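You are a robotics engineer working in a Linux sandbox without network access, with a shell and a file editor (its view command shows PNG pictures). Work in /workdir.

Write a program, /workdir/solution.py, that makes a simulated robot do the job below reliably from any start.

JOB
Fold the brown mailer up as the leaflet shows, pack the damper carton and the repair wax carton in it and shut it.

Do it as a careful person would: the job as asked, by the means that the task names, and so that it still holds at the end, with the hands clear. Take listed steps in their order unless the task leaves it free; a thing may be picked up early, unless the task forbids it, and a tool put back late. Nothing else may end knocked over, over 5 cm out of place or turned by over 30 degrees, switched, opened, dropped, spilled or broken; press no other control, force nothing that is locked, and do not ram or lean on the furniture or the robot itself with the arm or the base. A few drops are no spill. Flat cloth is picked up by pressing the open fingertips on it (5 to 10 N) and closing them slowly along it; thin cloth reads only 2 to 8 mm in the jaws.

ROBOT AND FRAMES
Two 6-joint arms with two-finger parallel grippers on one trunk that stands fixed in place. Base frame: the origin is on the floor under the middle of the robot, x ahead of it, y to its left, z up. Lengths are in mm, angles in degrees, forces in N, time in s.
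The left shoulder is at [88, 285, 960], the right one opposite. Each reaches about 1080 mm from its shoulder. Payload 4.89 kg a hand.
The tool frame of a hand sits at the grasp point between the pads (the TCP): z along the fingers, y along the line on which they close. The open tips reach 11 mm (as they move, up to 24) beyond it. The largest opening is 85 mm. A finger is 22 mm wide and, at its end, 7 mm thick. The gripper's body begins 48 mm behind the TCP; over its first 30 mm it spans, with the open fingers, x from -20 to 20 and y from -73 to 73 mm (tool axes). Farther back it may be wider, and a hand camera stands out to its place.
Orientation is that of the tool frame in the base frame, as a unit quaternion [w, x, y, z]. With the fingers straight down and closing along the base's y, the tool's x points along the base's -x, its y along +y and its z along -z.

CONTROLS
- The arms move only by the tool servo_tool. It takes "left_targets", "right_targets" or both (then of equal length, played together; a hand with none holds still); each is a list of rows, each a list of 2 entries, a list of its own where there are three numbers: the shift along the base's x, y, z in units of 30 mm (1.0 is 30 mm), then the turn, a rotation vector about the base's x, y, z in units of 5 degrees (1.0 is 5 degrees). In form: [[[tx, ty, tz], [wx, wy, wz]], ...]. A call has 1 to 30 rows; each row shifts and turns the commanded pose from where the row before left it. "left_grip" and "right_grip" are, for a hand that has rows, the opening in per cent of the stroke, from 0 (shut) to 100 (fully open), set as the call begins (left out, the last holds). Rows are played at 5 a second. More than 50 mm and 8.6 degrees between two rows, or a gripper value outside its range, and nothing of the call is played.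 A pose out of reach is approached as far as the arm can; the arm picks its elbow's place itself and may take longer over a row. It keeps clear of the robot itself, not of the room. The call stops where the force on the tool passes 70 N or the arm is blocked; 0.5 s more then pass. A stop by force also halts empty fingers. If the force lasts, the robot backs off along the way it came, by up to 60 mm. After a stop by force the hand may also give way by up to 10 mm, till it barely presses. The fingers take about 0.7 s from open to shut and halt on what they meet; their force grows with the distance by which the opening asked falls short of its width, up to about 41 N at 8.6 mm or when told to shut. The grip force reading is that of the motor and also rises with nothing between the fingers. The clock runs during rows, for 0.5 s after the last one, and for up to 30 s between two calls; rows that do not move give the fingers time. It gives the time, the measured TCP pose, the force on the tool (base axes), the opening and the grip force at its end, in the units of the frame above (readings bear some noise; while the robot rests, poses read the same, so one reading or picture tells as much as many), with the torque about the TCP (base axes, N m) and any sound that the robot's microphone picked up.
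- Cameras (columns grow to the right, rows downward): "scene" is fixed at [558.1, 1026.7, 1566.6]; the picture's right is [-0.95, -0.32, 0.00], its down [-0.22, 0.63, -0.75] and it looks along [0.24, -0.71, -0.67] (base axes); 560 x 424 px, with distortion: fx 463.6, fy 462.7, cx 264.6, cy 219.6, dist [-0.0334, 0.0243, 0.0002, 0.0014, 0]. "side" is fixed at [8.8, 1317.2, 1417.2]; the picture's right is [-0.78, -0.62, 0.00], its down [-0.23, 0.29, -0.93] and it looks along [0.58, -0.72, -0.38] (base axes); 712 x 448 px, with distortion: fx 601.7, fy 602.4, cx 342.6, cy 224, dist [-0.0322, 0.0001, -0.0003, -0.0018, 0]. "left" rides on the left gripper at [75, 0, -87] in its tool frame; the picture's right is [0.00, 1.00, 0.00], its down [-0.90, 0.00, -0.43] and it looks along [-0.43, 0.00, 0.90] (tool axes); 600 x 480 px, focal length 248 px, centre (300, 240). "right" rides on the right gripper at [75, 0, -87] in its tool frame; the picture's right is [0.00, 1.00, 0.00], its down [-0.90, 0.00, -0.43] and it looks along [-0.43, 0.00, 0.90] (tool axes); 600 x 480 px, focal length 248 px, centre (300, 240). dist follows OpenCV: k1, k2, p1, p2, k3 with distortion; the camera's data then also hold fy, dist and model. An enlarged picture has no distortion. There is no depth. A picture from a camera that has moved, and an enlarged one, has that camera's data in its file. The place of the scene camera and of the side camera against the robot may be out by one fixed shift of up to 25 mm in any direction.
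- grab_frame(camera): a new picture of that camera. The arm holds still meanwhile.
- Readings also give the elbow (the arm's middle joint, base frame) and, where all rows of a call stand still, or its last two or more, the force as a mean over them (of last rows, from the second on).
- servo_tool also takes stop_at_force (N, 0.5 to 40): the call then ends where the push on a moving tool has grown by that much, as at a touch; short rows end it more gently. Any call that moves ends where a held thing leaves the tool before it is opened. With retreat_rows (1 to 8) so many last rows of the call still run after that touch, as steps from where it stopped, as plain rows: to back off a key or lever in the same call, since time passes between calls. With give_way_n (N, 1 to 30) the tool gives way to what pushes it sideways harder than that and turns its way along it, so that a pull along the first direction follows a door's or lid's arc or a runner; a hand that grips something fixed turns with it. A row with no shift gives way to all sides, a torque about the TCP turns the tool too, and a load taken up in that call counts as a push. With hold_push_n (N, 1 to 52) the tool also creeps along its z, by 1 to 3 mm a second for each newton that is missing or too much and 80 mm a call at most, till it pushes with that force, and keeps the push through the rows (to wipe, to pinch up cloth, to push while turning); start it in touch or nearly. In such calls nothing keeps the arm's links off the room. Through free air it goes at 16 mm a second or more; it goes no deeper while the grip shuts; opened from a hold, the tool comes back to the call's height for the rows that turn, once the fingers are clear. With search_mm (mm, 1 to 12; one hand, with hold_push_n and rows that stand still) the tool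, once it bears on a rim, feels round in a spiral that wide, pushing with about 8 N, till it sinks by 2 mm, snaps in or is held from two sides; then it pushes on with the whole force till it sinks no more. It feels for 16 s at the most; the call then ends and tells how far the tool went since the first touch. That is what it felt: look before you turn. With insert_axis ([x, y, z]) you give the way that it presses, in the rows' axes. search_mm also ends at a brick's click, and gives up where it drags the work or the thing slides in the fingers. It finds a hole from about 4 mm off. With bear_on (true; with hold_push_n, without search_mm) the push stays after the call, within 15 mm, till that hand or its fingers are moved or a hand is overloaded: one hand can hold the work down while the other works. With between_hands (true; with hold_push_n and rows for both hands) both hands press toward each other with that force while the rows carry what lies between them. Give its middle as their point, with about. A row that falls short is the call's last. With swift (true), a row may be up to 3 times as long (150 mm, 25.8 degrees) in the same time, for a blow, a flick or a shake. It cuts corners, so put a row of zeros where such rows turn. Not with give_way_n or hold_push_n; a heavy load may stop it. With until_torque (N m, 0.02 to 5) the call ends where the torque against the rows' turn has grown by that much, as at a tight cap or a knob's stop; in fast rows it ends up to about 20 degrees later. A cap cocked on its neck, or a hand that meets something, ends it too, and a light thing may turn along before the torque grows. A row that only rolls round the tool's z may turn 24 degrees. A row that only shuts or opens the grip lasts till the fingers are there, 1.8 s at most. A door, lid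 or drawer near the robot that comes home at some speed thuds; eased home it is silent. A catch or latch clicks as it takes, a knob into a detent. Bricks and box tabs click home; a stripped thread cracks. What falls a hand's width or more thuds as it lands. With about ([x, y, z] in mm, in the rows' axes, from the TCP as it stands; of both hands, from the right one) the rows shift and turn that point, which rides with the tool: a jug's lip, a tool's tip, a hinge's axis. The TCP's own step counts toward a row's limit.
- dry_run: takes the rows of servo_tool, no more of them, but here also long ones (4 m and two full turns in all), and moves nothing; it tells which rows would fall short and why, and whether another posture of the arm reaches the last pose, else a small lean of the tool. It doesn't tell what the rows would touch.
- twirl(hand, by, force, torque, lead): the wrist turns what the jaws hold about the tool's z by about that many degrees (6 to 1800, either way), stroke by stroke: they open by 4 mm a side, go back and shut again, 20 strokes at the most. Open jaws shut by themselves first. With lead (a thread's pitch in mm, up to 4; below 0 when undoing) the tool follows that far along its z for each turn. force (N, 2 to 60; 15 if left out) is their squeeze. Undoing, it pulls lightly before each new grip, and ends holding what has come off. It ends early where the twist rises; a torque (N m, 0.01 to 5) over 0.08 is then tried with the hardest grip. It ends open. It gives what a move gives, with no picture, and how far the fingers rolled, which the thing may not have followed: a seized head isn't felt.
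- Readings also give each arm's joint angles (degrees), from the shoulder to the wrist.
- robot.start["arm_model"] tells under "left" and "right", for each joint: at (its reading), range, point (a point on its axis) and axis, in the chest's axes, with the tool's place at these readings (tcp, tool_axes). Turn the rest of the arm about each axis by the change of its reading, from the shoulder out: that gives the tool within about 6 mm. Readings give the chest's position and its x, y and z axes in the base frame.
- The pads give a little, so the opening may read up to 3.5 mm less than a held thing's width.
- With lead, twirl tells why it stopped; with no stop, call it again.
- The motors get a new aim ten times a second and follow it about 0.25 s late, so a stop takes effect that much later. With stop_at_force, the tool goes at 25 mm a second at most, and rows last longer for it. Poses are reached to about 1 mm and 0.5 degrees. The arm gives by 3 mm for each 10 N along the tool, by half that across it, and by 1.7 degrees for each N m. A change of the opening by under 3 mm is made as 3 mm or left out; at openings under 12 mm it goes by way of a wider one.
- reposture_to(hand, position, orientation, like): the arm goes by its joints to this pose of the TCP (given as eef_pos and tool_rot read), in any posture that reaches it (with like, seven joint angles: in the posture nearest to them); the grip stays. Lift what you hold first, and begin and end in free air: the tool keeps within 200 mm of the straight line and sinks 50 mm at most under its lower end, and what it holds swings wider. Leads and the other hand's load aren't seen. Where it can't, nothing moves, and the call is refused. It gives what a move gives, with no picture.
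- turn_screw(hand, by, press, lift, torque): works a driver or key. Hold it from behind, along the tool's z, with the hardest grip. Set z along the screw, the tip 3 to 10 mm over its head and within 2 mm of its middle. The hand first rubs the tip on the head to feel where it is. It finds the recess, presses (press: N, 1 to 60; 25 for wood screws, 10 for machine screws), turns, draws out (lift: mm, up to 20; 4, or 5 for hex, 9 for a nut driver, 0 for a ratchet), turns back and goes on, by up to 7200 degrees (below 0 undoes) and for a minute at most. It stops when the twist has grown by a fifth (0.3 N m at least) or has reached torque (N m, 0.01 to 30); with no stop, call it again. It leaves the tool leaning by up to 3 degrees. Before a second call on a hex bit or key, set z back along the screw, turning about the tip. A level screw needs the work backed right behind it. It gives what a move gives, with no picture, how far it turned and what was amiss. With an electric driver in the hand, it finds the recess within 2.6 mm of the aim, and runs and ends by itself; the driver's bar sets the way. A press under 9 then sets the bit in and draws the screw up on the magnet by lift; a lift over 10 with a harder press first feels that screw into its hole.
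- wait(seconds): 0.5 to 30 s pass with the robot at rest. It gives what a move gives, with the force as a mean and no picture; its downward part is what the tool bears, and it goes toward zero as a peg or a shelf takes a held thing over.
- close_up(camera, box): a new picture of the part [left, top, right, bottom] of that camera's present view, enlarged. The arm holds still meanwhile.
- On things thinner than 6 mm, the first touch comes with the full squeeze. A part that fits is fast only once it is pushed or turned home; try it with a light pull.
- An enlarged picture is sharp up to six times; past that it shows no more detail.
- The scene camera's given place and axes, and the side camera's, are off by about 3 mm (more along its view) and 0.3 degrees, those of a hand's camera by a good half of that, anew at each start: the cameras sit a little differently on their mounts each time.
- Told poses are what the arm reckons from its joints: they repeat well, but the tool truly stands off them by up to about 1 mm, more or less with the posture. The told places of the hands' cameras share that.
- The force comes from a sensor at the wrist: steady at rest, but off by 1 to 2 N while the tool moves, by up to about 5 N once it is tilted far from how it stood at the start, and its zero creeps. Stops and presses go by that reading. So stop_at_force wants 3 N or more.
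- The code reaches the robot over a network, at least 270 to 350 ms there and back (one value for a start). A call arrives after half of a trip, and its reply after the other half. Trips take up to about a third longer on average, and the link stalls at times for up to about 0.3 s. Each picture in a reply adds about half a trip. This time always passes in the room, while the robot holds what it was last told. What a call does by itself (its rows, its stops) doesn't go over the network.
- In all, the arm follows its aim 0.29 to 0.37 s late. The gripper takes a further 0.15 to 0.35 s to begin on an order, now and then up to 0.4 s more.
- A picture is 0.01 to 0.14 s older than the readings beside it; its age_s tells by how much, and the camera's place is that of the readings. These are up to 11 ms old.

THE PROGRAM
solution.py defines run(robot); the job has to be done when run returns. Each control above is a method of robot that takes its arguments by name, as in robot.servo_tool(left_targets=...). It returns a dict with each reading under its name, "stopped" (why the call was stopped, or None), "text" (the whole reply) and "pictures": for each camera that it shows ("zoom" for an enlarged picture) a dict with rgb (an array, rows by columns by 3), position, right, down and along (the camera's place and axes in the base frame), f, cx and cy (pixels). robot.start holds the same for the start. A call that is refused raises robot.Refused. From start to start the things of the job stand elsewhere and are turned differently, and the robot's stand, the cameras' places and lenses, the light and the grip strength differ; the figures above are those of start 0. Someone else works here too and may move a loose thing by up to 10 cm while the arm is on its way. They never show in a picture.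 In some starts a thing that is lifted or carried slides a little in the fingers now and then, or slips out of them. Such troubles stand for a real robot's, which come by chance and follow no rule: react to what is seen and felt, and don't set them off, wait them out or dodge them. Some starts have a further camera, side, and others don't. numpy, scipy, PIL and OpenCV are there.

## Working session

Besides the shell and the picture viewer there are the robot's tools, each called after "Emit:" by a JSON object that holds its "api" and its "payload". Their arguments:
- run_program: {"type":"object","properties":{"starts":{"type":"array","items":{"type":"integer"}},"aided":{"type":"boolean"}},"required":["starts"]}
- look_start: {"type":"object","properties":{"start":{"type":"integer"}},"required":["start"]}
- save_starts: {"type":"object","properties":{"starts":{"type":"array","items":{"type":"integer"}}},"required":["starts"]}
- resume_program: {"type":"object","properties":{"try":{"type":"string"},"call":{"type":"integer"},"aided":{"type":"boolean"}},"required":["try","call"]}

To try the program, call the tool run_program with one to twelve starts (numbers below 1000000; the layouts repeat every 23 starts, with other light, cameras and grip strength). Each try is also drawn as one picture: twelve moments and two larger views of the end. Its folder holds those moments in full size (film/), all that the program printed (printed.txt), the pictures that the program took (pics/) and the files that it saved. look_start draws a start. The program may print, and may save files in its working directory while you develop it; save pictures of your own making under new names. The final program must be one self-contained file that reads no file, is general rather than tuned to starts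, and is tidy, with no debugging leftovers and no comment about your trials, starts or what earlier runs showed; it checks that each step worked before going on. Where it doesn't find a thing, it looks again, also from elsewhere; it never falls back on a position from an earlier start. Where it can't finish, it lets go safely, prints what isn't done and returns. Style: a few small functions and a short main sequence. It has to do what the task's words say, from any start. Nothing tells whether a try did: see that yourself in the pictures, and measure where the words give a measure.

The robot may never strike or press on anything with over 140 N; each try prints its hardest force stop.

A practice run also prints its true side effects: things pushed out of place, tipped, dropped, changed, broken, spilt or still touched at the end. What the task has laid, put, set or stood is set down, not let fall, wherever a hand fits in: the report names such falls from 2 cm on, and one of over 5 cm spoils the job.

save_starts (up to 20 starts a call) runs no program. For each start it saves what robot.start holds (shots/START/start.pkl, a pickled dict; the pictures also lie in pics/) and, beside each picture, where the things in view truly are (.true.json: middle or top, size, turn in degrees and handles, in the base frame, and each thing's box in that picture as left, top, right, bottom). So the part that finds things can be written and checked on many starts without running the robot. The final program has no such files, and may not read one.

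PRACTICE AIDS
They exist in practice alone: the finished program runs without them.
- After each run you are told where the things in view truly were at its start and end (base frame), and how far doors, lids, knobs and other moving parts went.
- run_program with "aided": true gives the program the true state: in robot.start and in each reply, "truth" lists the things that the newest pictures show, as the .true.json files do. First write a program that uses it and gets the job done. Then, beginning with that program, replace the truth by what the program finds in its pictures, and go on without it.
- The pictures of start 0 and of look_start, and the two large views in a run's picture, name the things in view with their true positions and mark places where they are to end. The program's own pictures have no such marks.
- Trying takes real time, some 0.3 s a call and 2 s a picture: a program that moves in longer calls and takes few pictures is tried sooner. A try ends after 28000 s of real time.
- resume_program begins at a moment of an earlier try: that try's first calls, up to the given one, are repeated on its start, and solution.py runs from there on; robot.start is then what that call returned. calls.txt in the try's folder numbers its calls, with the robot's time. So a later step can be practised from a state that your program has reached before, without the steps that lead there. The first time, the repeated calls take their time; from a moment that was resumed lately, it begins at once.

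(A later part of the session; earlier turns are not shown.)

```bash
cd /workdir; for r in 058_start32 059_start55 059_start58; do echo "-- $r"; grep -E '^[0-9]+ (fold_front_w|crease|hold)' runs/$r/trace.txt | tail -10 | cut -c1-140; grep -E 'look err' runs/$r/trace.txt | sed -n 4p; done; grep -E 'put_in' runs/059_start63/trace.txt | cut -c1-140; grep -B12 -A8 -E 'back_off' runs/059_start58/trace.txt | grep -v -E '^[0-9]+ (look|check_place) $' | cut -c1-150 | head -24
```

```text
-- 058_start32
63 hold L(-62,15,13) R(60,-150,70)F-3,0,2 
66 hold L(-62,15,6) R(60,-150,70)F-3,0,2 
67 hold L(-63,15,4)F1,-7,32 R(60,-151,71)F-3,0,1 
68 fold_front_w L(-63,15,4)F1,-7,31 R(32,-105,-25)F-3,0,2 
69 fold_front_w L(-63,15,4)F1,-6,31 R(32,-27,42)F-3,-2,6 fw=128
70 crease L(-63,16,4)F0,-7,32 R(32,-21,44)F-2,0,4 fw=133
71 crease L(-63,16,4)F1,-6,31 R(32,-11,32)F-1,-5,15 lfe=-29 fw=148 rfe=-29
72 crease L(-63,16,4)F1,-6,31 R(32,-31,45)F-1,-1,2 lfe=-12 fw=126 rfe=-12
73 fold_front_w L(-63,16,4)F1,-6,31 R(32,-130,100)F-3,0,2 fw=85
74 fold_front_w L(-82,-6,101) R(200,-60,130) M=-1,-1,1y0t0
# 77 look err -0.1,-0.7,-0.3 q0.89 fw85(+5) bw96 l-11 lfe-12 lbe-43 rfe-12 rbe-45
-- 059_start55
66 hold L(-62,16,6)F-1,1,2 R(194,-5,286)w65F2,2,-1 
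67 hold L(-62,16,4)F-1,-5,32 R(194,-6,286)w65F2,2,-1 
68 fold_front_w L(-62,16,4)F-1,-6,32 R(61,-148,70)F2,2,-3 
69 fold_front_w L(-62,16,4)F0,-5,32 R(32,-104,-27)F2,2,-4 
70 fold_front_w L(-62,16,4)F-1,-4,31 R(32,-25,40)F2,-1,-1 fw=130 rfe=0
71 crease L(-62,16,4)F-1,-5,32 R(32,-19,42) fw=134
72 crease L(-62,16,4)F-1,-3,31 R(32,-8,28)F3,-3,15 fw=152 lfe=-49 rfe=-49
73 crease L(-62,16,4)F-1,-4,32 R(33,-31,43) fw=126 lfe=-23 rfe=-23
74 fold_front_w L(-62,16,4)F-1,-5,32 R(33,-130,100)F3,3,-3 fw=88
75 fold_front_w L(-83,-4,101) R(200,-60,130) M=-3,0,1y1t0
# 78 look err 1.0,-1.6,-0.5 q0.87 fw88 bw96 l-11 lfe-23 lbe-44 rfe-23 rbe-45
-- 059_start58
66 hold L(-62,17,6)F2,-1,2 
67 hold L(-62,17,4)F3,-9,33 
68 fold_front_w L(-62,17,4)F3,-9,34 R(60,-150,70)F0,1,-2 
69 fold_front_w L(-62,17,4)F3,-8,33 R(31,-104,-26)F0,0,-3 
70 fold_front_w L(-62,17,4)F3,-8,33 R(32,-26,42)F0,-3,1 fw=128 M=-1,1,1y0t0
71 crease L(-62,17,4)F2,-6,32 R(32,-19,44)F-1,-2,0 fw=133
72 crease L(-62,17,4)F2,-5,32 R(32,-7,27)F1,-2,14 lfe=-57 fw=155 rfe=-57
73 crease L(-62,17,4)F3,-6,32 R(33,-31,43)F0,-1,-2 lfe=-26 fw=127 rfe=-26
74 fold_front_w L(-62,17,4)F2,-5,33 R(33,-132,94)F0,0,-3 fw=88
75 fold_front_w L(-82,-4,101)F2,-2,0 R(200,-61,125) M=-1,-1,1y0t0
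# 78 look err 0.3,-1.2,-0.4 q0.83 fw88 bw96 l-11 lfe-26 lbe-45 rfe-26 rbe-45
234 put_in L(-194,-16,286)w40F0,-2,1 R(233,-8,61)w48 dam:235,-9,71 y-1 t16 M=1,0,1y-0t0
237 put_in L(-193,-16,286)w40F0,-2,2 R(-2,0,51)w48 dam:-1,0,61 y-1 t16 M=1,1,1y-0t0
238 put_in R(-2,1,21)w48 dam:0,1,31 y-1 t16 
239 put_in L(-193,-16,286)w40F0,-2,2 R(-2,1,21)w53 dam:3,2,12 y-1 t0 M=0,1,1y-0t0
240 put_in L(-194,-16,286)w40F0,-3,1 R(-2,-14,131)w53 
271 put_in L(-195,-16,286)w70F0,-2,1 R(236,-27,78)w36 rep:238,-27,81 y-0 t16 M=0,1,1y-0t0
274 put_in L(-194,-16,287)w70F0,-2,2 R(0,-18,54)w36F0,-2,-1 rep:1,-18,57 y-0 t16 M=1,1,1y-0t0
275 put_in L(-194,-16,287)w70F0,-2,2 R(0,-16,24)w36 rep:2,-16,27 y-0 t16 
276 put_in L(-194,-16,287)w70F0,-2,2 R(0,-16,24)w41 dam:3,28,12 y-3 t0 rep:4,-17,11 y-0 t0 M=2,-1,1y-0t0
277 put_in L(-194,-16,286)w70F0,-2,2 R(0,-31,134)w41 
257 look L(-195,-17,287)w70F3,-3,1 R(195,-16,285)F-1,1,-1 M=0,0,1y0t0
# 259 look err 0.2,-0.4,-0.1 q0.91 fw89 bw89 l-11(-4) lfe90(-8) lbe90 low90 lwt82 liw97 rfe90(-7) rbe90 row90 rwt81 riw98
# 259 inbox repair None 
260 find_carton L(-555,-112,287)w70F3,-3,1 R(48,29,272) M=-360,-95,1y0t0
261 find_carton 
262 find_carton L(-435,-106,287)w70F2,-3,1 R(48,28,272) M=-240,-89,1y0t0
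263 find_carton 
# 263 repair [799. -48. 147.] err -1.1,0.9,3.1 y-0.6 t0
264 pick L(-323,308,287)w70F-1,-4,1 R(2,-1,56)w60 rep:2,-31,20 y1 t0 M=-203,153,1y-57t0
265 pick 
266 back_off L(-323,308,287)w70F-1,-4,1 R(1,0,200)w60 
267 back_off L(-323,308,292)w70F-1,-4,1 
268 look L(-196,-16,286)w70F3,-3,1 R(196,-16,285)w60F0,2,-1 M=0,0,1y0t0
# 270 look err 0.0,-0.6,-0.1 q0.90 fw89 bw89(+3) l-11(-5) lfe90(-8) lbe90 low90 lwt82 liw97 rfe90(-7) rbe90 row90 rwt81 riw98
# 270 inbox repair None 
271 find_carton L(-436,-106,286)w70F3,-3,1 R(48,28,273)w60 M=-240,-90,1y0t0
272 find_carton 
# 272 repair [784. -73. 148.] err -0.2,1.5,0.3 y-0.2 t0
```

View /workdir/runs/059_start58/film.png

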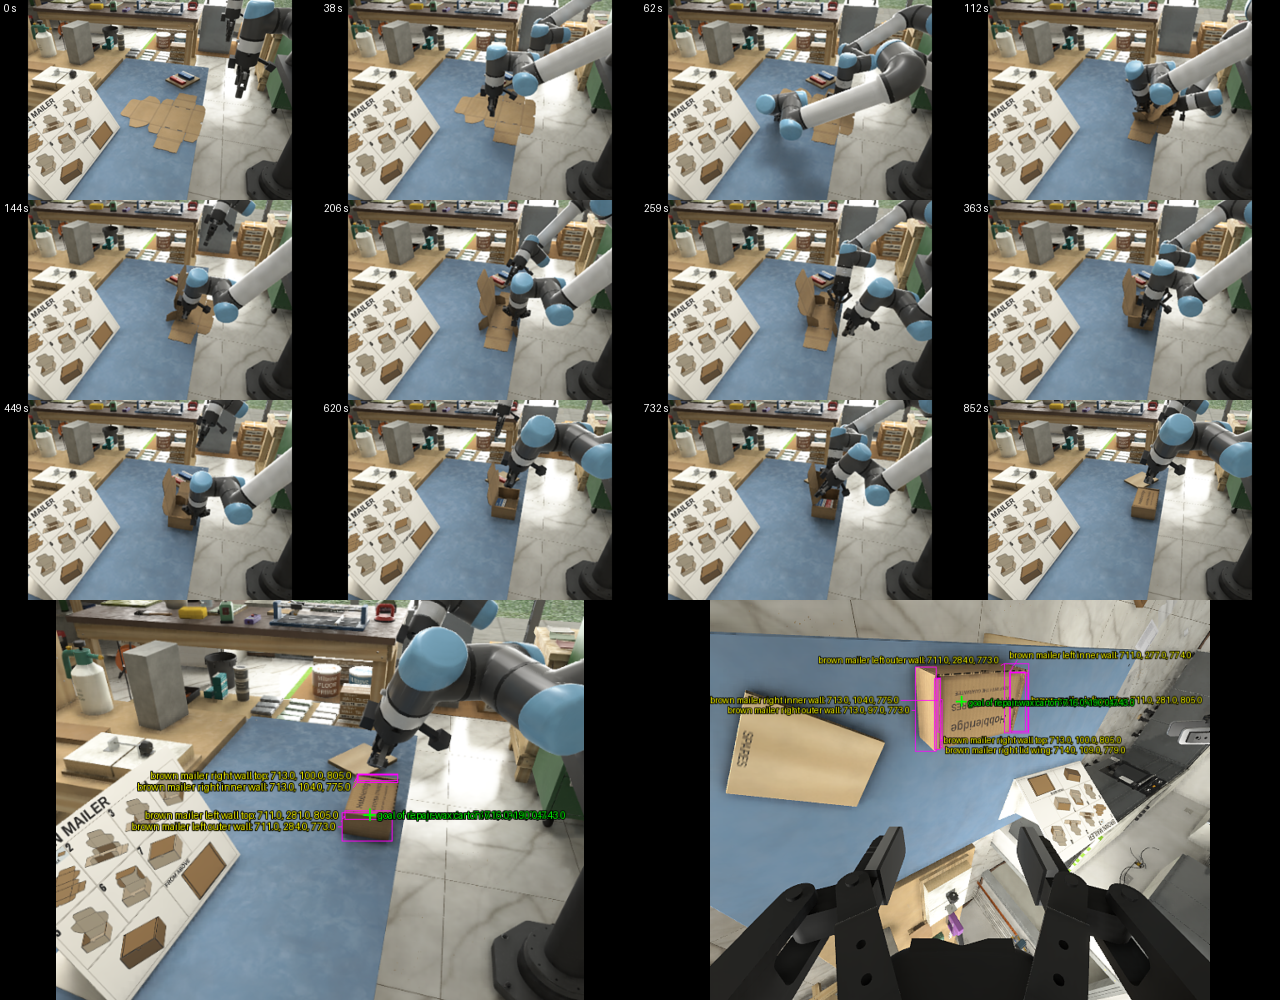

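```bash
cd /workdir && ls && wc -l main.py && cp main.py solution.py && python3 -c "import ast;ast.parse(open('solution.py').read())" && sed -n 1,400p main.py
```

```text
__pycache__
chk.py
ck.py
core.py
dev.py
eq.py
flow.py
m.png
m2.png
main.py
mk.sh
mont.py
off.py
old
pics
rect.py
runs
shots
show.py
sight.py
solution.py
start0
steps.py
sub.py
sum.py
sum.sh
t.py
tr.sh
viz.py
w1.py
w2.py
w3.py
w4.py
1152 main.py
"""Fold the brown mailer up, pack the damper carton and the repair wax carton in it, and shut it.

The hand cameras measure the mailer by fitting a model of its panels to their pictures. One hand holds it while
the other folds. After each step the program looks again, and repeats the step if it has not worked.
Lengths are in mm, angles in degrees, forces in N. A pose is that of the shut fingertips: (point, rotation).
"""
import re
from contextlib import suppress

import cv2
import numpy as np
from scipy.spatial.transform import Rotation as Rot

LEFT, RIGHT = -1, 1
NAME = {LEFT: "left", RIGHT: "right"}
TABLE_Z = 740.0
CARD = 3.0  # thickness of the mailer's card
TIP = 24.0  # from the TCP to the shut fingertips
UP = np.array([0.0, 0.0, 1.0])


class Snag(Exception):
    """A step went wrong in a way that another try may mend."""


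class Unfinished(Exception):
    """The job can't be taken further."""


# ---------------------------------------------------------------- Poses and arms

def vec(*a):
    return np.array(a, float)


def cosd(a):
    return np.cos(np.radians(a))


def sind(a):
    return np.sin(np.radians(a))


def turn(axis, angle):
    return Rot.from_euler(axis, angle, degrees=True)


def steps(first, last, by=9):
    return np.linspace(first, last, int(abs(last - first) // by) + 2)


def attitude(lean=0, toward=0, cam=-90, side=RIGHT):
    """Fingers down, camera at azimuth cam, then the wrist leant toward an azimuth; mirrored for the left."""
    if side == LEFT:
        toward, cam = 180 - toward, 180 - cam
    down = turn("z", cam) * turn("x", 180)
    return Rot.from_rotvec(vec(-sind(toward), cosd(toward), 0) * lean, degrees=True) * down


def opened(point, R, width):
    """Pose at which the fingertips, which draw back as they open, are to both sides of point."""
    return point + R.apply(UP) * (57.2 - np.sqrt(57.5 ** 2 - (width / 2 - 5.7) ** 2)), R


def touching(point, normal, R):
    """Pose at which the shut fingertips' corner just meets the plane through point."""
    n = np.abs(R.inv().apply(normal))
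    return point + np.asarray(normal) * (11 * n[0] + 7.3 * n[1] - 2.5 * min(n[0], n[2])), R


class Arms:
    """Both arms, moved by poses that are given in a work frame on the table."""

    def __init__(self, robot):
        self.robot, self.last = robot, robot.start
        self.aim = {h: self.measured(h) for h in NAME}
        self.holding, self.anchor, self.clicks = set(), LEFT, 0
        self.set_frame(0, 0, 0)

    def set_frame(self, x, y, yaw):
        self.origin, self.axes = vec(x, y, TABLE_Z), turn("z", yaw)

    def local(self, pose):
        return self.axes.inv().apply(pose[0] - self.origin), self.axes.inv() * pose[1]

    def measured(self, h):
        w, x, y, z = self.last[NAME[h] + "_tool_rot"]
        R = Rot.from_quat([x, y, z, w])
        return np.array(self.last[NAME[h] + "_eef_pos"]) + R.apply(UP * TIP), R

    def at(self, h):
        return self.local(self.measured(h))[0]

    def from_shoulder(self, h, point):
        """How far this point of the work frame lies from the arm's upright axis."""
        shoulder = self.robot.start["arm_model"][NAME[h]]["point"][0]
        return np.linalg.norm((self.origin + self.axes.apply(point) - shoulder)[:2])

    def width(self, h):
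        return self.last[NAME[h] + "_width"]

    def shifted(self, h, *by):
        p, R = self.local(self.aim[h])
        return p + by, R

    def move(self, paths, grips=None, step=40, angle=8, **options):
        """Play waypoints {hand: pose or [poses]}; grips are openings in mm. Tells whether a touch ended it."""
        paths = {h: way if isinstance(way, list) else [way] for h, way in paths.items()}
        if "insert_axis" in options:
            options["insert_axis"] = list(self.axes.apply(options["insert_axis"]))
        options.update({NAME[h] + "_grip": min(100.0, w / 0.85) for h, w in (grips or {}).items()})
        while any(paths.values()):
            paths = self._divide(paths, step, angle)
            rows = {NAME[h] + "_targets": [self._row(h, p) for p in way[:30]] for h, way in paths.items()}
            self.last = self.robot.servo_tool(**rows, **options)
            self.clicks += (self.last.get("heard") or "").count("click")
            stop, played = self.last["stopped"] or "", 30
            for h in paths:
                self._resync(h, bool(stop) or "hold_push_n" in options)
            if "left the tool" in stop and self.holding.isdisjoint(paths):  # fingers that only pressed came free
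                played = int(re.search(r"row (\d+)", self.last["text"]).group(1)) - 1
            elif stop and ("stop_at_force" not in options or "left the tool" in stop):
                raise Snag(stop)
            elif stop:
                return True
            paths = {h: way[played:] for h, way in paths.items()}
        return False

    def stay(self, h, rows, width=None, **options):
        grips = None if width is None else {h: width}
        for left in range(rows, 0, -30):
            self.move({h: [self.shifted(h, 0, 0, 0)] * min(left, 30)}, grips, **options)

    def bear_down(self, h, force):
        """Push down with this force, and keep it up while the other hand works."""
        self.anchor = h
        self.stay(h, 6, hold_push_n=force, bear_on=True, insert_axis=-UP)

    def press(self, h, force):
        """Lower the hand till it touches, then bear down."""
        if not self.move({h: self.shifted(h, 0, 0, -16)}, stop_at_force=4):
            raise Snag("nothing is under the hand")
        self.bear_down(h, force)

    def _divide(self, paths, step, angle):
        """Fill in poses between the waypoints, so that no row is longer than step and angle."""
        out = {h: [self.local(self.aim[h])] for h in paths}
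        for k in range(max(map(len, paths.values()))):
            legs = {}
            for h, way in paths.items():
                (p0, R0), (p1, R1) = out[h][-1], way[min(k, len(way) - 1)]
                legs[h] = p0, R0, p1 - p0, (R1 * R0.inv()).as_rotvec(degrees=True)
            n = max(max(np.linalg.norm(d) / step, np.linalg.norm(w) / angle, 1) for _, _, d, w in legs.values())
            for t in np.linspace(0, 1, int(np.ceil(n - 1e-6)) + 1)[1:]:
                for h, (p, R, d, w) in legs.items():
                    out[h].append((p + d * t, Rot.from_rotvec(w * t, degrees=True) * R))
        return {h: way[1:] for h, way in out.items()}

    def _row(self, h, pose):
        p0, R0 = self.aim[h]
        p1, R1 = self.aim[h] = self.origin + self.axes.apply(pose[0]), self.axes * pose[1]
        shift = p1 - R1.apply(UP * TIP) - p0 + R0.apply(UP * TIP)
        return [list(shift / 30), list((R1 * R0.inv()).as_rotvec(degrees=True) / 5)]

    def _resync(self, h, lost):
        """Follow the servo's own aim, which a stop or a force-held push leaves elsewhere."""
        p, R = self.measured(h)
        f = np.array(self.last[NAME[h] + "_force"])
        if lost:
            z, kept = R.apply(UP), (R * self.aim[h][1].inv()).magnitude() < 0.04
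            self.aim[h] = p - 0.15 * (f + z * (f @ z)), self.aim[h][1] if kept else R
        elif np.linalg.norm(f) < 2.5 and np.linalg.norm(p - self.aim[h][0]) > 2.5:
            self.aim[h] = p, R


# ---------------------------------------------------------------- The shape of things
# A thing's state is a dict of x, y and yaw and, for the mailer, the angle of each crease.

def band(half, length, end=None):
    return [(-half, 0), (half, 0), (end or half, length), (-(end or half), length)]


EAR = [(2.5, 0), (2.5, 49), (6, 52), (44.5, 52), (58.5, 27), (60.5, 0)]
WING = [(2, 0), (4, 10), (7.5, 18), (14, 27), (23, 36), (35, 45), (48, 53), (83, 53), (102, 0)]
FLAP = [(-77, 0), (77, 0), (77, 38), (72, 50), (58, 56.5), (-58, 56.5), (-72, 50), (-77, 38)]
# name: parent, a point of the crease on it, the way the panel leaves it, outline (along the crease, away from it)
PANELS = {"floor": ("table", (0, -56.5), 0, band(93, 113)),
          "front": ("floor", (0, 0), 180, band(90, 62)),
          "back": ("floor", (0, 113), 0, band(90, 63.3)),
          "lid": ("back", (0, 63.3), 0, band(82, 108.5)),
          "flap": ("lid", (0, 108.5), 0, FLAP)}
for side in NAME:
    PANELS.update({
        ("front ear", side): ("front", (-side * 90, 0), side * 90, [(side * a, b) for a, b in EAR]),
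        ("back ear", side): ("back", (side * 90, 0), -side * 90, [(-side * a, b) for a, b in EAR]),
        ("wing", side): ("lid", (side * 82, 0), -side * 90, [(-side * a, b) for a, b in WING]),
        ("outer", side): ("floor", (side * 93, 56.5), -side * 90, band(57.5, 63)),
        ("top", side): (("outer", side), (0, 63), 0, band(53.5, 6.4)),
        ("inner", side): (("top", side), (0, 6.4), 0, band(53.5, 60, 51)),
        ("front tab", side): (("inner", side), (side * 30, 60), 0, band(11, 3)),
        ("back tab", side): (("inner", side), (-side * 30, 60), 0, band(11, 3))})
CARTONS = {"damper carton": ("blue", (95, 48, 19)), "repair wax carton": ("red", (105, 36, 17))}
PLACE = {"x": 20, "y": 20, "yaw": 6}  # how far a fit is free to stray from its first guess
CELL = 4.0
GRID = np.dstack(np.meshgrid(np.arange(350, 1300, CELL), np.arange(-700, 800, CELL)))


def where(state):
    return vec(state["x"], state["y"], state["yaw"])


def placing(point, yaw, fold=0):
    c, s, cf, sf = cosd(yaw), sind(yaw), cosd(fold), sind(fold)
    return np.c_[[[c, -s * cf, s * sf], [s, c * cf, -c * sf], [0, sf, cf], [0, 0, 0]], (*point, 1)]


def slab(frame, corners, thickness):
    return np.array([(a, b, z * thickness, 1) for a, b in corners for z in (-0.5, 0.5)]) @ frame[:3].T


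def mailer_solids(state):
    frames = {"table": placing((state["x"], state["y"], TABLE_Z + CARD / 2), state["yaw"])}
    for name, (parent, point, way, _) in PANELS.items():
        frames[name] = frames[parent] @ placing((*point, 0), way, state.get(name, 0))
    return [slab(frames[name], panel[3], CARD) for name, panel in PANELS.items()]


def carton_solids(state):
    length, width, height = state["size"]
    frame = placing((state["x"], state["y"], TABLE_Z + state["foot"] + height / 2), state["yaw"])
    return [slab(frame, [(a, b - width / 2) for a, b in band(length / 2, width)], height)]


def fill(polygons, shape):
    mask = np.zeros(shape, np.float32)
    for p in polygons:
        cv2.fillConvexPoly(mask, cv2.convexHull(np.int32(np.clip(p, -5000, 5000) * 16)), 1, shift=4)
    return mask


def footprint(solids):
    return fill([(s[:, :2] - GRID[0, 0]) / CELL for s in solids], GRID.shape[:2])


# ---------------------------------------------------------------- Measuring in pictures

def sample(image, pixels):
    return cv2.remap(image, pixels.astype(np.float32), None, cv2.INTER_LINEAR)


def colour_cast(picture):
    """The camera's tint, read off the black body of its own gripper."""
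    return np.log(picture["rgb"][430:470, 240:360].mean((0, 1)) + 4.0)


class View:
    """A hand camera's picture, sorted into kinds of colour: 1 is of that kind, -1 is not, 0 is not known."""

    def __init__(self, picture, hand, cast, mount):
        self.hand, self.mount, self.position = hand, mount, np.array(picture["position"])
        self.axes = np.array([picture[k] for k in ("right", "down", "along")])
        self.f, self.centre = picture["f"], vec(picture["cx"], picture["cy"]) - 0.5
        rgb = cv2.GaussianBlur(picture["rgb"].astype(np.float32), (0, 0), 0.8)
        r, g, b = np.moveaxis(np.log(rgb + 4) - cast + cast.mean(), 2, 0)
        warm, red = r - b, r + b - 2 * g
        self.hue = np.dstack([warm, red]).astype(np.float32)
        card, table = (warm > 0.17) & (red < 0.15), (warm < -0.2) & (warm > -0.56)
        light = rgb.max(2) / np.percentile(rgb.max(2), 65)
        known = light > np.where(np.hypot(warm, red) < 0.25, 0.55, 0.2)
        inks = {k: cv2.morphologyEx(cv2.medianBlur(np.uint8(v & known), 3), cv2.MORPH_CLOSE, np.ones((9, 9)))
                for k, v in (("red", red > 0.28), ("blue", warm < -0.56))}
        other = cv2.medianBlur(np.uint8(~card & ~table), 5) | inks["red"] | inks["blue"]
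        self.kind = {k: np.float32(np.where(v, 1, -1) * known)
                     for k, v in (("card", card), ("table", table), ("other", other))}
        self.kind.update({k: self.kind["other"] + 2 * ink for k, ink in inks.items()})

    def project(self, points, state=()):
        """Pixels of these points; a state may hold further errors of the camera's mount."""
        off = self.mount + [state[self.hand, k] if (self.hand, k) in state else 0 for k in range(6)]
        q = (points - self.position) @ self.axes.T
        q = q + off[:3] + np.cross(np.radians(off[3:]), q)
        return self.centre + self.f * q[..., :2] / np.maximum(q[..., 2:], 1)

    def cover(self, solids, state=()):
        return fill([self.project(s, state) for s in solids], self.hue.shape[:2])

    def plan(self, kind, height=0):
        """A kind of colour as it lies on a level plane, over the cells of GRID."""
        return sample(self.kind[kind], self.project(np.dstack([GRID, np.full(GRID.shape[:2], TABLE_Z + height)])))

    def set_backdrop(self, room):
        """Card colour is a sure sign of the mailer only in front of table that is known to be bare."""
        rows, columns = np.indices(self.hue.shape[:2])
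        rays = np.dstack([columns - self.centre[0], rows - self.centre[1], np.full(rows.shape, self.f)]) @ self.axes
        spots = self.position[:2] + rays[..., :2] * (TABLE_Z - self.position[2]) / np.minimum(rays[..., 2:], -1)
        self.kind["mailer"] = np.minimum(self.kind["card"], sample(room, (spots - GRID[0, 0]) / CELL) > 20)


def outline(view, solids, state, gap):
    """Points on a thing's outline in a view: corners i and j, the share t between them, outward normal, pixel."""
    found, first = [], 0
    for solid in solids:
        p = view.project(solid, state)
        hull = cv2.convexHull(np.float32(p), returnPoints=False)[:, 0]
        for i, j in zip(hull, np.roll(hull, -1)):
            d = p[j] - p[i]
            n = min(int(np.linalg.norm(d) / gap), 200)
            normal = vec(d[1], -d[0]) / (np.linalg.norm(d) + 1e-9)
            found += [(first + i, first + j, t, *normal, *(p[i] + t * d)) for t in (np.arange(n) + 0.5) / max(n, 1)]
        first += len(p)
    found = np.array(found).reshape(-1, 7)
    beyond = found[:, None, 5:] + found[:, None, 3:5] * vec(2.5, 5)[:, None]
    found = found[sample(view.cover(solids, state), beyond).max(1) < 0.5]
    return found[:, 0].astype(int), found[:, 1].astype(int), found[:, 2:3], found[:, 3:5], found[:, 5:]


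def edges(view, kind, points, normals, reach):
    """How far along each normal the kind of colour ends (nan where it doesn't), and whether that can be seen."""
    along = np.arange(-reach - 4, reach + 5.0)
    pixels = points[:, None] + normals[:, None] * along[:, None]
    sort, hue = sample(view.kind[kind], pixels), sample(view.hue, pixels)
    step = np.linalg.norm(hue[:, 2:-6] + hue[:, 3:-5] - hue[:, 5:-3] - hue[:, 6:-2], axis=2)
    ends = (sort[:, :-8] + sort[:, 1:-7] > 0.9) & (sort[:, 7:-1] + sort[:, 8:] < -0.9)
    best = np.argmax(step * ends / (1 + (along[4:-4] / reach) ** 2), axis=1)
    rows, k = np.arange(len(best)), np.clip(best, 1, 2 * reach - 1)
    a, b, c = step[rows, k - 1], step[rows, k], step[rows, k + 1]
    offset = k - reach + np.clip((c - a) / 2 / np.maximum(2 * b - a - c, 1e-3), -1, 1)
    return np.where(ends[rows, best], offset, np.nan), np.abs(sort[:, [reach, -reach - 1]]).min(1) > 0.5


def fit(views, solids, kind, guess, spread):
    """Adjust the entries named in spread till the outline lies on the edges; also gives the share of it that does."""
    state, names = dict(guess), list(spread)
    weight = 1 / vec(*spread.values(), 1)  # the last unknown is a blur of all edges outward
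    for reach in (12, 12, 8, 5, 3, 3, 2):
        nudged = [state] + [{**state, k: state.get(k, 0) + 0.2} for k in names]
        shapes = [solids(s) for s in nudged]
        A, b, hits = [np.diag(weight)], [vec(*[guess.get(k, 0) - state.get(k, 0) for k in names], 0) * weight], []
        for view in views:
            scale = view.f / np.linalg.norm(shapes[0][0].mean(0) - view.position)
            i, j, t, normals, points = outline(view, shapes[0], state, 3 * scale)
            offset, seen = edges(view, kind, points, normals, int(reach * scale) + 2)
            corners = np.array([view.project(np.vstack(shape), s) for shape, s in zip(shapes, nudged)])
            moves = (corners[1:] - corners[0]) / 0.2 / scale
            slopes = np.c_[((moves[:, i] * (1 - t) + moves[:, j] * t) * normals).sum(2).T, np.ones(len(t))]
            miss = np.nan_to_num(offset / scale, nan=1e6)
            w = 0.7 / np.sqrt(1 + (3 * miss / reach) ** 2) * (miss < 1e6)
            A, b = A + [slopes * w[:, None]], b + [miss * w]
            hits += list(np.abs(miss[seen]) < 2)
        change = np.linalg.lstsq(np.vstack(A), np.concatenate(b), rcond=None)[0]
        state.update({k: state.get(k, 0) + d for k, d in zip(names, change)})
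    return state, sum(hits) / (len(hits) + 5)


def search(views, solids, kind, state, yaws, height=0, within=300):
    """The place and yaw, within so far of the state's place, at which a thing best matches this kind of colour."""
    plans, best = [view.plan(kind, height) for view in views], []
    too_far = np.linalg.norm(GRID - where(state)[:2], axis=2) > within
    for yaw in yaws:
        score = -1e6 * too_far
        for view, plan in zip(views, plans):
            rays = [s - view.position for s in solids({**state, "yaw": yaw})]
            flat = [view.position[:2] + d[:, :2] * (TABLE_Z + height - view.position[2]) / d[:, 2:] for d in rays]
            mask = fill([(p - where(state)[:2]) / CELL + 80 for p in flat], (161, 161))
            score += cv2.filter2D(plan, -1, mask - 0.85 * cv2.blur(mask, (11, 11)), borderType=cv2.BORDER_CONSTANT)
        best.append((score.max(), *GRID.reshape(-1, 2)[score.argmax()], yaw))
    return {**state, **dict(zip(PLACE, max(best)[1:]))}


def search_mailer(views, state, turns=range(-48, 49, 4)):
    return search(views, mailer_solids, "card", state, np.add(state["yaw"], turns))


def scan(views, state, crease):
    """The angle of a crease at which the mailer covers most card and least else; in doubt, the one expected."""
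    def score(angle):
        solids = mailer_solids({**state, crease: angle})
        area = sum((v.cover(solids) * v.kind["mailer"]).sum() * (400 / v.f) ** 2 for v in views)
        return area - min(15 * abs(angle - state.get(crease, 0)), 400)
    return max(np.arange(state.get(crease, 0) + 24, -52 if "ear" in str(crease) else -25, -3), key=score)


def locate(views, state, worked):
    """Fit the mailer's place, and the angles of the back wall, the lid and the creases just worked."""
    creases = [c for c in ("back", "lid", "back") if c in state] + list(worked)
    for crease in creases:
        state = {**state, crease: scan(views, state, crease)}
    fitted, share = fit(views, mailer_solids, "card", state, {**PLACE, **{c: 5 for c in PANELS if c in state}})
    return {**state, **{k: fitted[k] for k in (*PLACE, *creases)}}, share


def spot_carton(views, name, x, y, within):
    """The carton, if the views show it within so far of x, y."""
    ink, size = CARTONS[name]
    guess = {"x": x, "y": y, "yaw": 0, "size": size, "foot": 8}
    guess = search(views, carton_solids, ink, guess, range(0, 180, 5), 24, within)
    carton, share = fit(views, carton_solids, "other", guess, {**PLACE, "foot": 8})
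    inked = np.concatenate([v.kind[ink][v.cover(carton_solids(carton)) > 0] > 1.5 for v in views])
    return carton if share > 0.25 and inked.sum() > 0.25 * len(inked) + 100 else None
```

```bash
cd /workdir && sed -n 400,800p main.py
```

```text
def table_edge(views, x, y):
    """The x at which the table ends toward the robot, looked for near this x and to both sides of y."""
    line, found = np.array([(x, y + k, TABLE_Z) for k in range(-300, 301, 5)]), []
    for view in views:
        points = view.project(line)
        outward = view.project(line - (1, 0, 0)) - points
        scale = np.linalg.norm(outward, axis=1) + 1e-9
        found += list(x - edges(view, "table", points, outward / scale[:, None], 12)[0] / scale)
    return np.nanmedian(found) if np.isfinite(found).sum() > 30 else np.nan


# ---------------------------------------------------------------- Looking round
# A viewpoint is a hand's attitude: its lean, the way it leans and the way its camera stands out.

VIEWPOINTS = [(38, -25, -90), (24, -50, -90), (32, 0, 0), (32, 0, 180)]
OVERHEAD = (14, -45, -90)
WIDE, NEAR = [0, 0, 600, 450], [100, 0, 500, 300]


class Worker(Arms):
    """The arms with their cameras, and what these have shown so far."""

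    def __init__(self, robot):
        super().__init__(robot)
        self.cast = {h: colour_cast(robot.start["pictures"][NAME[h]]) for h in NAME}
        self.mount = {h: np.zeros(6) for h in NAME}
        self.mailer = self.edge = self.room = self.place = None

    def view(self, h, box=WIDE):
        picture = self.robot.close_up(camera=NAME[h], box=box)["pictures"]["zoom"]
        return View(picture, h, self.cast[h], self.mount[h])

    def views(self, hands, spot, viewpoint, box=WIDE, distance=450):
        """Pictures of the table round this spot, each from the hand's own side."""
        self.set_frame(*spot[:2], -90)
        poses = {h: attitude(*viewpoint, h) for h in hands}
        self.move({h: (R.apply([-75, 0, 111 - distance]), R) for h, R in poses.items()})
        return [self.view(h, box) for h in hands]


def survey(a):
    """Find the flat blank, learn from it how the cameras sit on the hands, and map the table round it."""
    mounts = {(h, k): 0.8 if k < 3 else 0.07 for h in NAME for k in range(6)}
    for y in (150, 150, -100, 400):
        guess = {"x": 730, "y": y, "yaw": -90}
        guess = search_mailer(a.views(NAME, where(guess), VIEWPOINTS[0]), guess, range(-180, 180, 5))
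        if 600 < guess["x"] < 880 and -150 < guess["y"] < 450:
            views = [view for k in (2, 1, 3, 0) for view in a.views(NAME, where(guess), VIEWPOINTS[k])]
            a.mailer, share = fit(views, mailer_solids, "card", guess, {**PLACE, **mounts})
            if share > 0.68:
                for h, k in mounts:
                    a.mount[h][k] = a.mailer.pop((h, k))
                return map_table(a, views)
    raise Unfinished("the flat mailer isn't found within reach")


def map_table(a, views):
    """Find the table's front edge, and how far each spot of the table is from any other thing."""
    plans = np.array([view.plan("table") for view in views])
    blank = cv2.dilate(footprint(mailer_solids(a.mailer)), np.ones((3, 3))) > 0
    begins = ((np.roll(plans, -1, 2) > 0.5) & (np.roll(plans, 1, 2) < -0.5) & ~blank).sum((0, 1)).argmax()
    a.edge = table_edge(views, GRID[0, begins, 0], a.mailer["y"])
    if not 450 < a.edge < a.mailer["x"]:
        raise Unfinished("the table's edge isn't found")
    free = ((plans > 0.5).sum(0) > (plans < -0.5).sum(0) / 2) | blank | (GRID[..., 0] < a.edge + 40)
    a.room = cv2.distanceTransform(cv2.medianBlur(np.uint8(free), 5), cv2.DIST_L2, 5) * CELL


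def look(a, worked=()):
    """Find the mailer again; worked gives the angles that were just aimed at. Gives the views."""
    guess = {**a.mailer, **dict(worked)}
    for viewpoint, least in zip(VIEWPOINTS[:3] + VIEWPOINTS[:1], (0.7, 0.65, 0.65, 0.5)):
        views = a.views([h for h in NAME if h not in a.holding], where(guess), viewpoint, NEAR)
        for view in views:
            view.set_backdrop(a.room)
        found = [locate(views, guess, worked)]
        if found[0][1] < 0.8:
            others = search_mailer(views, guess), search_mailer(views, a.mailer), a.mailer
            found += [locate(views, state, worked) for state in others]
        state, share = max(found, key=lambda f: f[1])
        if share > least:
            a.mailer = state
            a.set_frame(*where(state))
            return views
    raise Unfinished("the mailer isn't seen in a shape that is known")


def check_place(a):
    """With a hand at the mailer, make sure that it wasn't moved while the arm was on its way."""
    views = [a.view(h) for h in NAME]
    seen, share = fit(views, mailer_solids, "card", a.mailer, PLACE)
    if share < 0.8:
        elsewhere, better = fit(views, mailer_solids, "card", search_mailer(views, a.mailer), PLACE)
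        seen = elsewhere if better > share + 0.1 else seen
    if share < 0.25 or np.abs(where(seen) - where(a.mailer)).max() > 7:
        raise Snag("the mailer no longer lies where it did")


def find_carton(a, name, first):
    """Look for a carton at this spot first, then all over the table, and measure it from above."""
    spots = [vec(a.edge + dx, y) for dx in (130, 280) for y in (-330, -170, -10, 150)]
    for spot in [first] + sorted(spots, key=lambda s: np.linalg.norm(s - first)):
        for _ in range(2):
            carton = spot_carton(a.views([RIGHT], spot, OVERHEAD, distance=380), name, *spot, 300)
            if not carton or carton["x"] < a.edge:
                break
            if np.linalg.norm(where(carton)[:2] - spot) < 80:
                return carton
            spot = where(carton)[:2]
    raise Unfinished(f"the {name} isn't found")


def confirm(view, carton, least):
    """Measure a carton afresh just before it is touched."""
    seen, share = fit([view], carton_solids, "other", carton, {**PLACE, "foot": 8})
    if share < least or np.abs(where(seen) - where(carton)).max() > 15:
        raise Snag("the carton no longer lies where it did")
    return seen


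def crowding(a, place, zone=None):
    """How close other things come to the mailer at this place, and to a zone (u, u, v, v) that a hand needs."""
    solids = mailer_solids({**a.mailer, **dict(zip(PLACE, place))})
    if zone:
        solids.append(slab(placing((*place[:2], 0), place[2]), [(u, v) for u in zone[:2] for v in zone[2:]], 0))
    return (footprint(solids) * np.maximum(30 - a.room, 0) ** 2).sum() / 50


def choose_place(a, depth, y, zone, farthest=280):
    """A clear working place, square to the table's edge, this far from it and near y."""
    places = [vec(a.edge + depth, k, -90) for k in np.arange(140, max(farthest, 140) + 1, 5)]
    a.place = min(places, key=lambda place: crowding(a, place, zone) + abs(place[1] - y))


def plan_path(a):
    """Places through which the blank slides to its working place, as clear of other things as can be."""
    start = where(a.mailer)
    turns = [start + (dx, dy, 0) for dx in (0, -20, -40) for dy in (0, 30, -30, 60, -60, 90)]
    paths = [[*np.linspace(start, via, 3)[:2], *np.linspace(via, a.place, 10)] for via in turns]
    return min(paths, key=lambda path: sum(crowding(a, p) for p in path) + np.abs(path[2] - start).sum() / 5)


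# ---------------------------------------------------------------- Holding and moving the mailer
# Places from here on are in the mailer's frame: u to the right, v toward the lid, z up from the table.

HINGE_V = 56.5  # the creases of the front and the back wall
EDGE_V = -50.0  # the table's edge, while these two are folded
LID_HINGE = vec(0, HINGE_V, 64.5)
LID = 108.5


def hold(a, h, spot, R, width, force):
    """Pin the blank to the table with the fingertips at this spot."""
    p = opened(*touching(vec(*spot, CARD), UP, R), width)[0]
    a.move({h: [(p + UP * 90, R), (p + UP * 7, R)]}, {h: width})
    check_place(a)
    a.press(h, force)


def steady(a, h):
    """Hold the mailer down by the outer edge of a side wall, clear of the lid."""
    p, R = opened(vec(h * 96, -8, 66), attitude(20, 0, 0, h), 70)
    a.move({h: [(p + [h * 70, 0, 70], R), (p + UP * 30, R), (p + UP * 7, R)]}, {h: 70})
    check_place(a)
    a.press(h, 18)


def withdraw(a, h):
    a.move({h: [a.shifted(h, 0, 0, 20), a.shifted(h, h * 110, -20, 70)]})


def slide_blank(a):
    """Set the fingertips down in opposite notches of the blank's outline, and slide it to its working place."""
    def notch(h, gap, z):
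        return vec(h * (149.3 + gap), diagonal * h * (68.5 + gap), z), attitude()

    def moved(h, x, y, yaw):
        p, R = notch(h, 0.7, level[h])
        return a.local((vec(x, y, TABLE_Z) + turn("z", yaw).apply(p), turn("z", yaw) * R))
    path, level = plan_path(a), {}
    a.set_frame(*where(a.mailer))
    diagonal = -1 if a.from_shoulder(LEFT, vec(-157, 76, 0)) < 900 else 1
    a.move({h: [notch(h, 8, z) for z in (140, 22)] for h in NAME}, {h: 0 for h in NAME})
    check_place(a)
    for h in NAME:
        a.move({h: [notch(h, 8, 7), notch(h, 8, -5)]}, stop_at_force=4)
        level[h] = max(a.at(h)[2], -1) - 1.3
    a.move({h: [moved(h, *place) for place in path] for h in NAME}, step=9, angle=2.5)
    a.mailer.update(zip(PLACE, a.place))
    a.set_frame(*a.place)
    a.move({h: [notch(h, 4, z) for z in (2, 80)] for h in NAME}, step=25)


def pinch(a, h, pose):
    a.move({h: [pose] * 4}, {h: 0})
    if not 1.5 < a.width(h) < 5:
        raise Snag("the card is not between the pads")


def carry(a, h):
    """Slide the mailer, held by this hand, to its working place."""
    pose = a.local(a.aim[h])
    a.set_frame(*a.place)
    a.move({h: pose}, step=12, angle=3)
    a.mailer.update(zip(PLACE, a.place))


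def take_hold(a, h):
    """Pinch the front wall, which squares the mailer to the hand, and bring it to its working place."""
    p, R = vec(h * 32, -HINGE_V - 1, 28), turn("x", 2) * attitude(25, 0, 0, h)
    a.move({h: [(p + [h * 70, -25, 110], R), (p + [h * 15, -12, 50], R)]}, {h: 55})
    if a.move({h: (p + [0, -12, 0], R)}, stop_at_force=8):
        raise Snag("a finger has met the mailer")
    check_place(a)
    a.move({h: [(p + [0, -5, 0], R)] * 3}, {h: 20})
    pinch(a, h, (p, R))
    a.holding.add(h)
    a.anchor, a.mailer["front"] = h, 88
    carry(a, h)


def let_go(a, h):
    a.holding.discard(h)
    a.stay(h, 3, 40)
    a.move({h: [a.shifted(h, h * 22, -5, 50), a.shifted(h, h * 110, -10, 110)]})


def move_box(a):
    take_hold(a, LEFT)
    let_go(a, LEFT)


def lid_swing(a):
    """How far the lid leans forward from upright."""
    return a.mailer["back"] + a.mailer["lid"] - 90


def on_lid(swing, pose):
    """A pose given for the upright lid, from its hinge, when the lid has swung forward by this angle."""
    return LID_HINGE + turn("x", swing).apply(pose[0]), turn("x", swing) * pose[1]


def flap_pose(swing, t, r=28):
    """The jaws round the tuck flap, r from its crease, with the flap bent by t."""
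    return on_lid(swing, (UP * LID + turn("x", t).apply([-20, 0, r]), turn("x", t) * attitude(0, 0, 0, LEFT)))


def pinch_flap(a):
    beside, swing = (vec(-150, 40, 250), attitude(10, 0, 0, LEFT)), lid_swing(a)
    a.move({LEFT: [beside, flap_pose(swing, 0, 85), flap_pose(swing, 0)]}, {LEFT: 75})
    pinch(a, LEFT, flap_pose(swing, 0))


def tow(a):
    """Slide the mailer to its working place by the upright flap."""
    pinch_flap(a)
    carry(a, LEFT)
    a.stay(LEFT, 3, 60)
    a.move({LEFT: a.shifted(LEFT, 0, 0, 60)})


def back_off(a):
    """Set down and let go of what is held, and draw the hands up; the one that keeps the mailer down goes last."""
    held, a.holding = a.holding, set()
    for h in (-a.anchor, a.anchor):
        with suppress(Snag, a.robot.Refused):
            if a.width(h) > 1 and a.last[NAME[h] + "_grasp_force"] > 4:
                if h in held and a.width(h) > 25:
                    a.move({h: a.shifted(h, 0, 0, 10 - a.at(h)[2])}, stop_at_force=4)
                a.stay(h, 3, max(a.width(h) + 10, 35))
            a.move({h: a.shifted(h, 0, 0, max(200 - a.at(h)[2], 5))}, step=20, stop_at_force=30)


# ---------------------------------------------------------------- The back wall and the front wall

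def on_wall(h, end, angle, r, R):
    """Fingertips on the outside of the front (end -1) or back (end 1) wall, r from its hinge."""
    n = vec(0, end * sind(angle), -cosd(angle))
    spot = vec(h * 32, end * (HINGE_V + r * cosd(angle)), CARD / 2 + r * sind(angle))
    return touching(spot + n * CARD / 2, n, R)


def crease(a, h, end, R, force, seconds):
    """Press the folded-over wall down, so that it springs back no further than upright."""
    a.move({h: on_wall(h, end, 136, 55, R)}, step=10)
    a.stay(h, 5 * seconds, hold_push_n=force, insert_axis=vec(0, -end * 0.45, -0.89))
    a.move({h: on_wall(h, end, 125, 54, R)}, step=8)


def back_arc(first, last, r=188):
    """Left fingertips under the back wall and lid, r from the hinge, as these swing up."""
    def pose(t):
        away = np.interp(t, [40, 80], [-3, 18])
        p, R = on_wall(LEFT, 1, t, r, attitude(50, away, away - 90, LEFT))
        return p + [-18, 0, 0], R
    return [pose(t) for t in steps(first, last)]


def finger_under_lid(angle):
    """Poses from above and beside the tuck flap to just under its edge, with the lid at this angle."""
    p, R = back_arc(angle, angle)[0]
    return [(p + [-56, 0, 90], R), (p + [-56, 0, 0], R), (p + [-8, 0, 0], R)]


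def lift_back_wall(a):
    """Rock the blank on the table's edge, so that a finger gets under the lid and bends the back wall up."""
    way = finger_under_lid(5)
    hold(a, RIGHT, (20, -38), attitude(0, 0, 0), 85, force=12)
    a.move({LEFT: way[:2]}, {LEFT: 0})
    p, R = level = a.local(a.aim[RIGHT])
    edge, tip = vec(0, EDGE_V, 0), turn("x", 17)
    a.move({RIGHT: (edge + tip.apply(p - edge), tip * R)}, angle=2.5)
    a.move({LEFT: way[2]}, step=20, stop_at_force=8)
    a.move({RIGHT: level}, angle=2.5)
    a.bear_down(RIGHT, 22)
    a.move({LEFT: back_arc(13, 66) + back_arc(66, 66) * 2 + back_arc(66, 14)}, step=25)
    a.move({LEFT: finger_under_lid(14)[1::-1]})
    a.move({RIGHT: a.shifted(RIGHT, 0, -20, 70)})


def fold_back_wall(a):
    """Swing the back wall over from the angle at which it stands, and crease it."""
    first = max(lid_swing(a) + 70, 5)
    hold(a, RIGHT, (20, -18), attitude(62, -90), 65, force=28)
    a.move({LEFT: finger_under_lid(first)}, {LEFT: 0}, step=25)
    a.move({LEFT: back_arc(first + 8, 100) + back_arc(100, 134, 108)}, step=25)
    crease(a, LEFT, 1, attitude(25, 30, -60, LEFT), 24, 12)
    a.move({LEFT: back_arc(125, 60, 70)}, step=12)
    a.move({LEFT: a.shifted(LEFT, -140, 30, 50)})
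    a.move({RIGHT: a.shifted(RIGHT, 0, -30, 60)})


def fold_front_wall(a):
    """Lift the front wall where it overhangs the table, swing it over and crease it."""
    R, pin = attitude(55, -90), attitude(20, -30, -90, LEFT)
    a.move({LEFT: [(vec(-220, -10, 150), pin), (vec(-90, 0, 110), pin)]}, {LEFT: 0})
    hold(a, LEFT, (-62, 16), pin, 0, force=32)
    a.move({RIGHT: (vec(60, -150, 70), R)}, {RIGHT: 0})
    a.move({RIGHT: [(vec(32, v, z), R) for v, z in ((-150, 20), (-140, -26), (-104, -26))]}, step=25)
    a.move({RIGHT: [on_wall(RIGHT, -1, t, 48, R) for t in steps(40, 134)]}, step=10)
    crease(a, RIGHT, -1, attitude(35, -80), 16, 5)
    a.move({RIGHT: [on_wall(RIGHT, -1, t, 48, R) for t in steps(125, 55)] + [(vec(32, -130, 100), R)]}, step=12)
    a.move({LEFT: a.shifted(LEFT, -20, -20, 110), RIGHT: (vec(200, -60, 130), attitude())})


# ---------------------------------------------------------------- The ears and the side walls

def ear_arc(h, end, first, last):
    """Fingertip poses round the hinge of an ear; end is -1 at the front wall and 1 at the back wall."""
    def pose(t):
        wall = 80 + 9 * cosd(t) if end > 0 else 88
        rise, inward = vec(0, end * cosd(wall), sind(wall)), vec(0, -end * sind(wall), cosd(wall))
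        along, n = vec(h * cosd(t), 0, 0) + inward * sind(t), vec(h * sind(t), 0, 0) - inward * cosd(t)
        if end < 0:
            R = attitude(np.interp(t, [20, 110], [20, 10]), np.interp(t, [20, 110], [-70, 0]), -90, h)
        else:
            R = attitude(np.interp(t, [70, 130], [55, 25]), np.interp(t, [0, 70, 130], [5, -25, -60]), -90, h)
        return touching(vec(h * 90, end * HINGE_V, CARD / 2) + rise * 20 + along * 38 + n * CARD / 2, n, R)
    return [pose(t) for t in steps(first, last)]


def fold_ear(a, h, end):
    """Get behind the ear and sweep it far in, so that it springs back to about square."""
    p, R = ear_arc(h, end, 0, 0)[0]
    if end > 0:
        way = [(vec(h * 215, -20, 110), R)] + [(p + [h * u, 41, z], R) for u, z in ((85, 70), (30, 20), (-14, 0))]
    else:
        way = [(p + [-h * 4, -38, z], R) for z in (75, 0)]
    a.move({h: way}, {h: 0})
    a.move({h: ear_arc(h, end, 0, 164) + ear_arc(h, end, 164, 65)}, step=10)
    a.move({h: a.shifted(h, h * 25, -10, 70)})


def right_back_wall(a, h):
    """Push the back wall upright again, while the other hand holds the front wall."""
    R = attitude(50, 25, -65, h)
    behind, upright = [touching(vec(h * 75, v, 48), vec(0, 1, 0), R) for v in (95, 56)]
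    way = [(vec(h * 215, -20, 110), R), (vec(h * 215, 115, 90), R), (vec(h * 130, 115, 48), R), behind]
    a.move({h: way}, {h: 0})
    a.move({h: upright}, step=6)
    a.move({h: way[::-1]}, step=25)


def tilted(h, pitch, roll):
    """Fingers closing along u; the wrist leans toward the robot by pitch and outward by roll."""
    return turn("y", h * roll) * turn("x", pitch) * attitude()


def side_arc(h, first, last):
    """Fingertips under the front edge of the outer wall as it swings up."""
    def pose(t):
        n = vec(h * sind(t), 0, -cosd(t))
        spot = vec(h * (93 + 52 * cosd(t)), np.interp(t, [36, 55], [-46, -36]), CARD / 2 + 52 * sind(t))
        return touching(spot + n * (CARD / 2 + 5), n, tilted(h, 55, np.interp(t, [20, 80], [0, 25])))
    return [pose(t) for t in steps(first, last)]


def lift_side(a, h):
    """The holding hand tips the mailer, so that a finger gets under the side wall and bends it up."""
```

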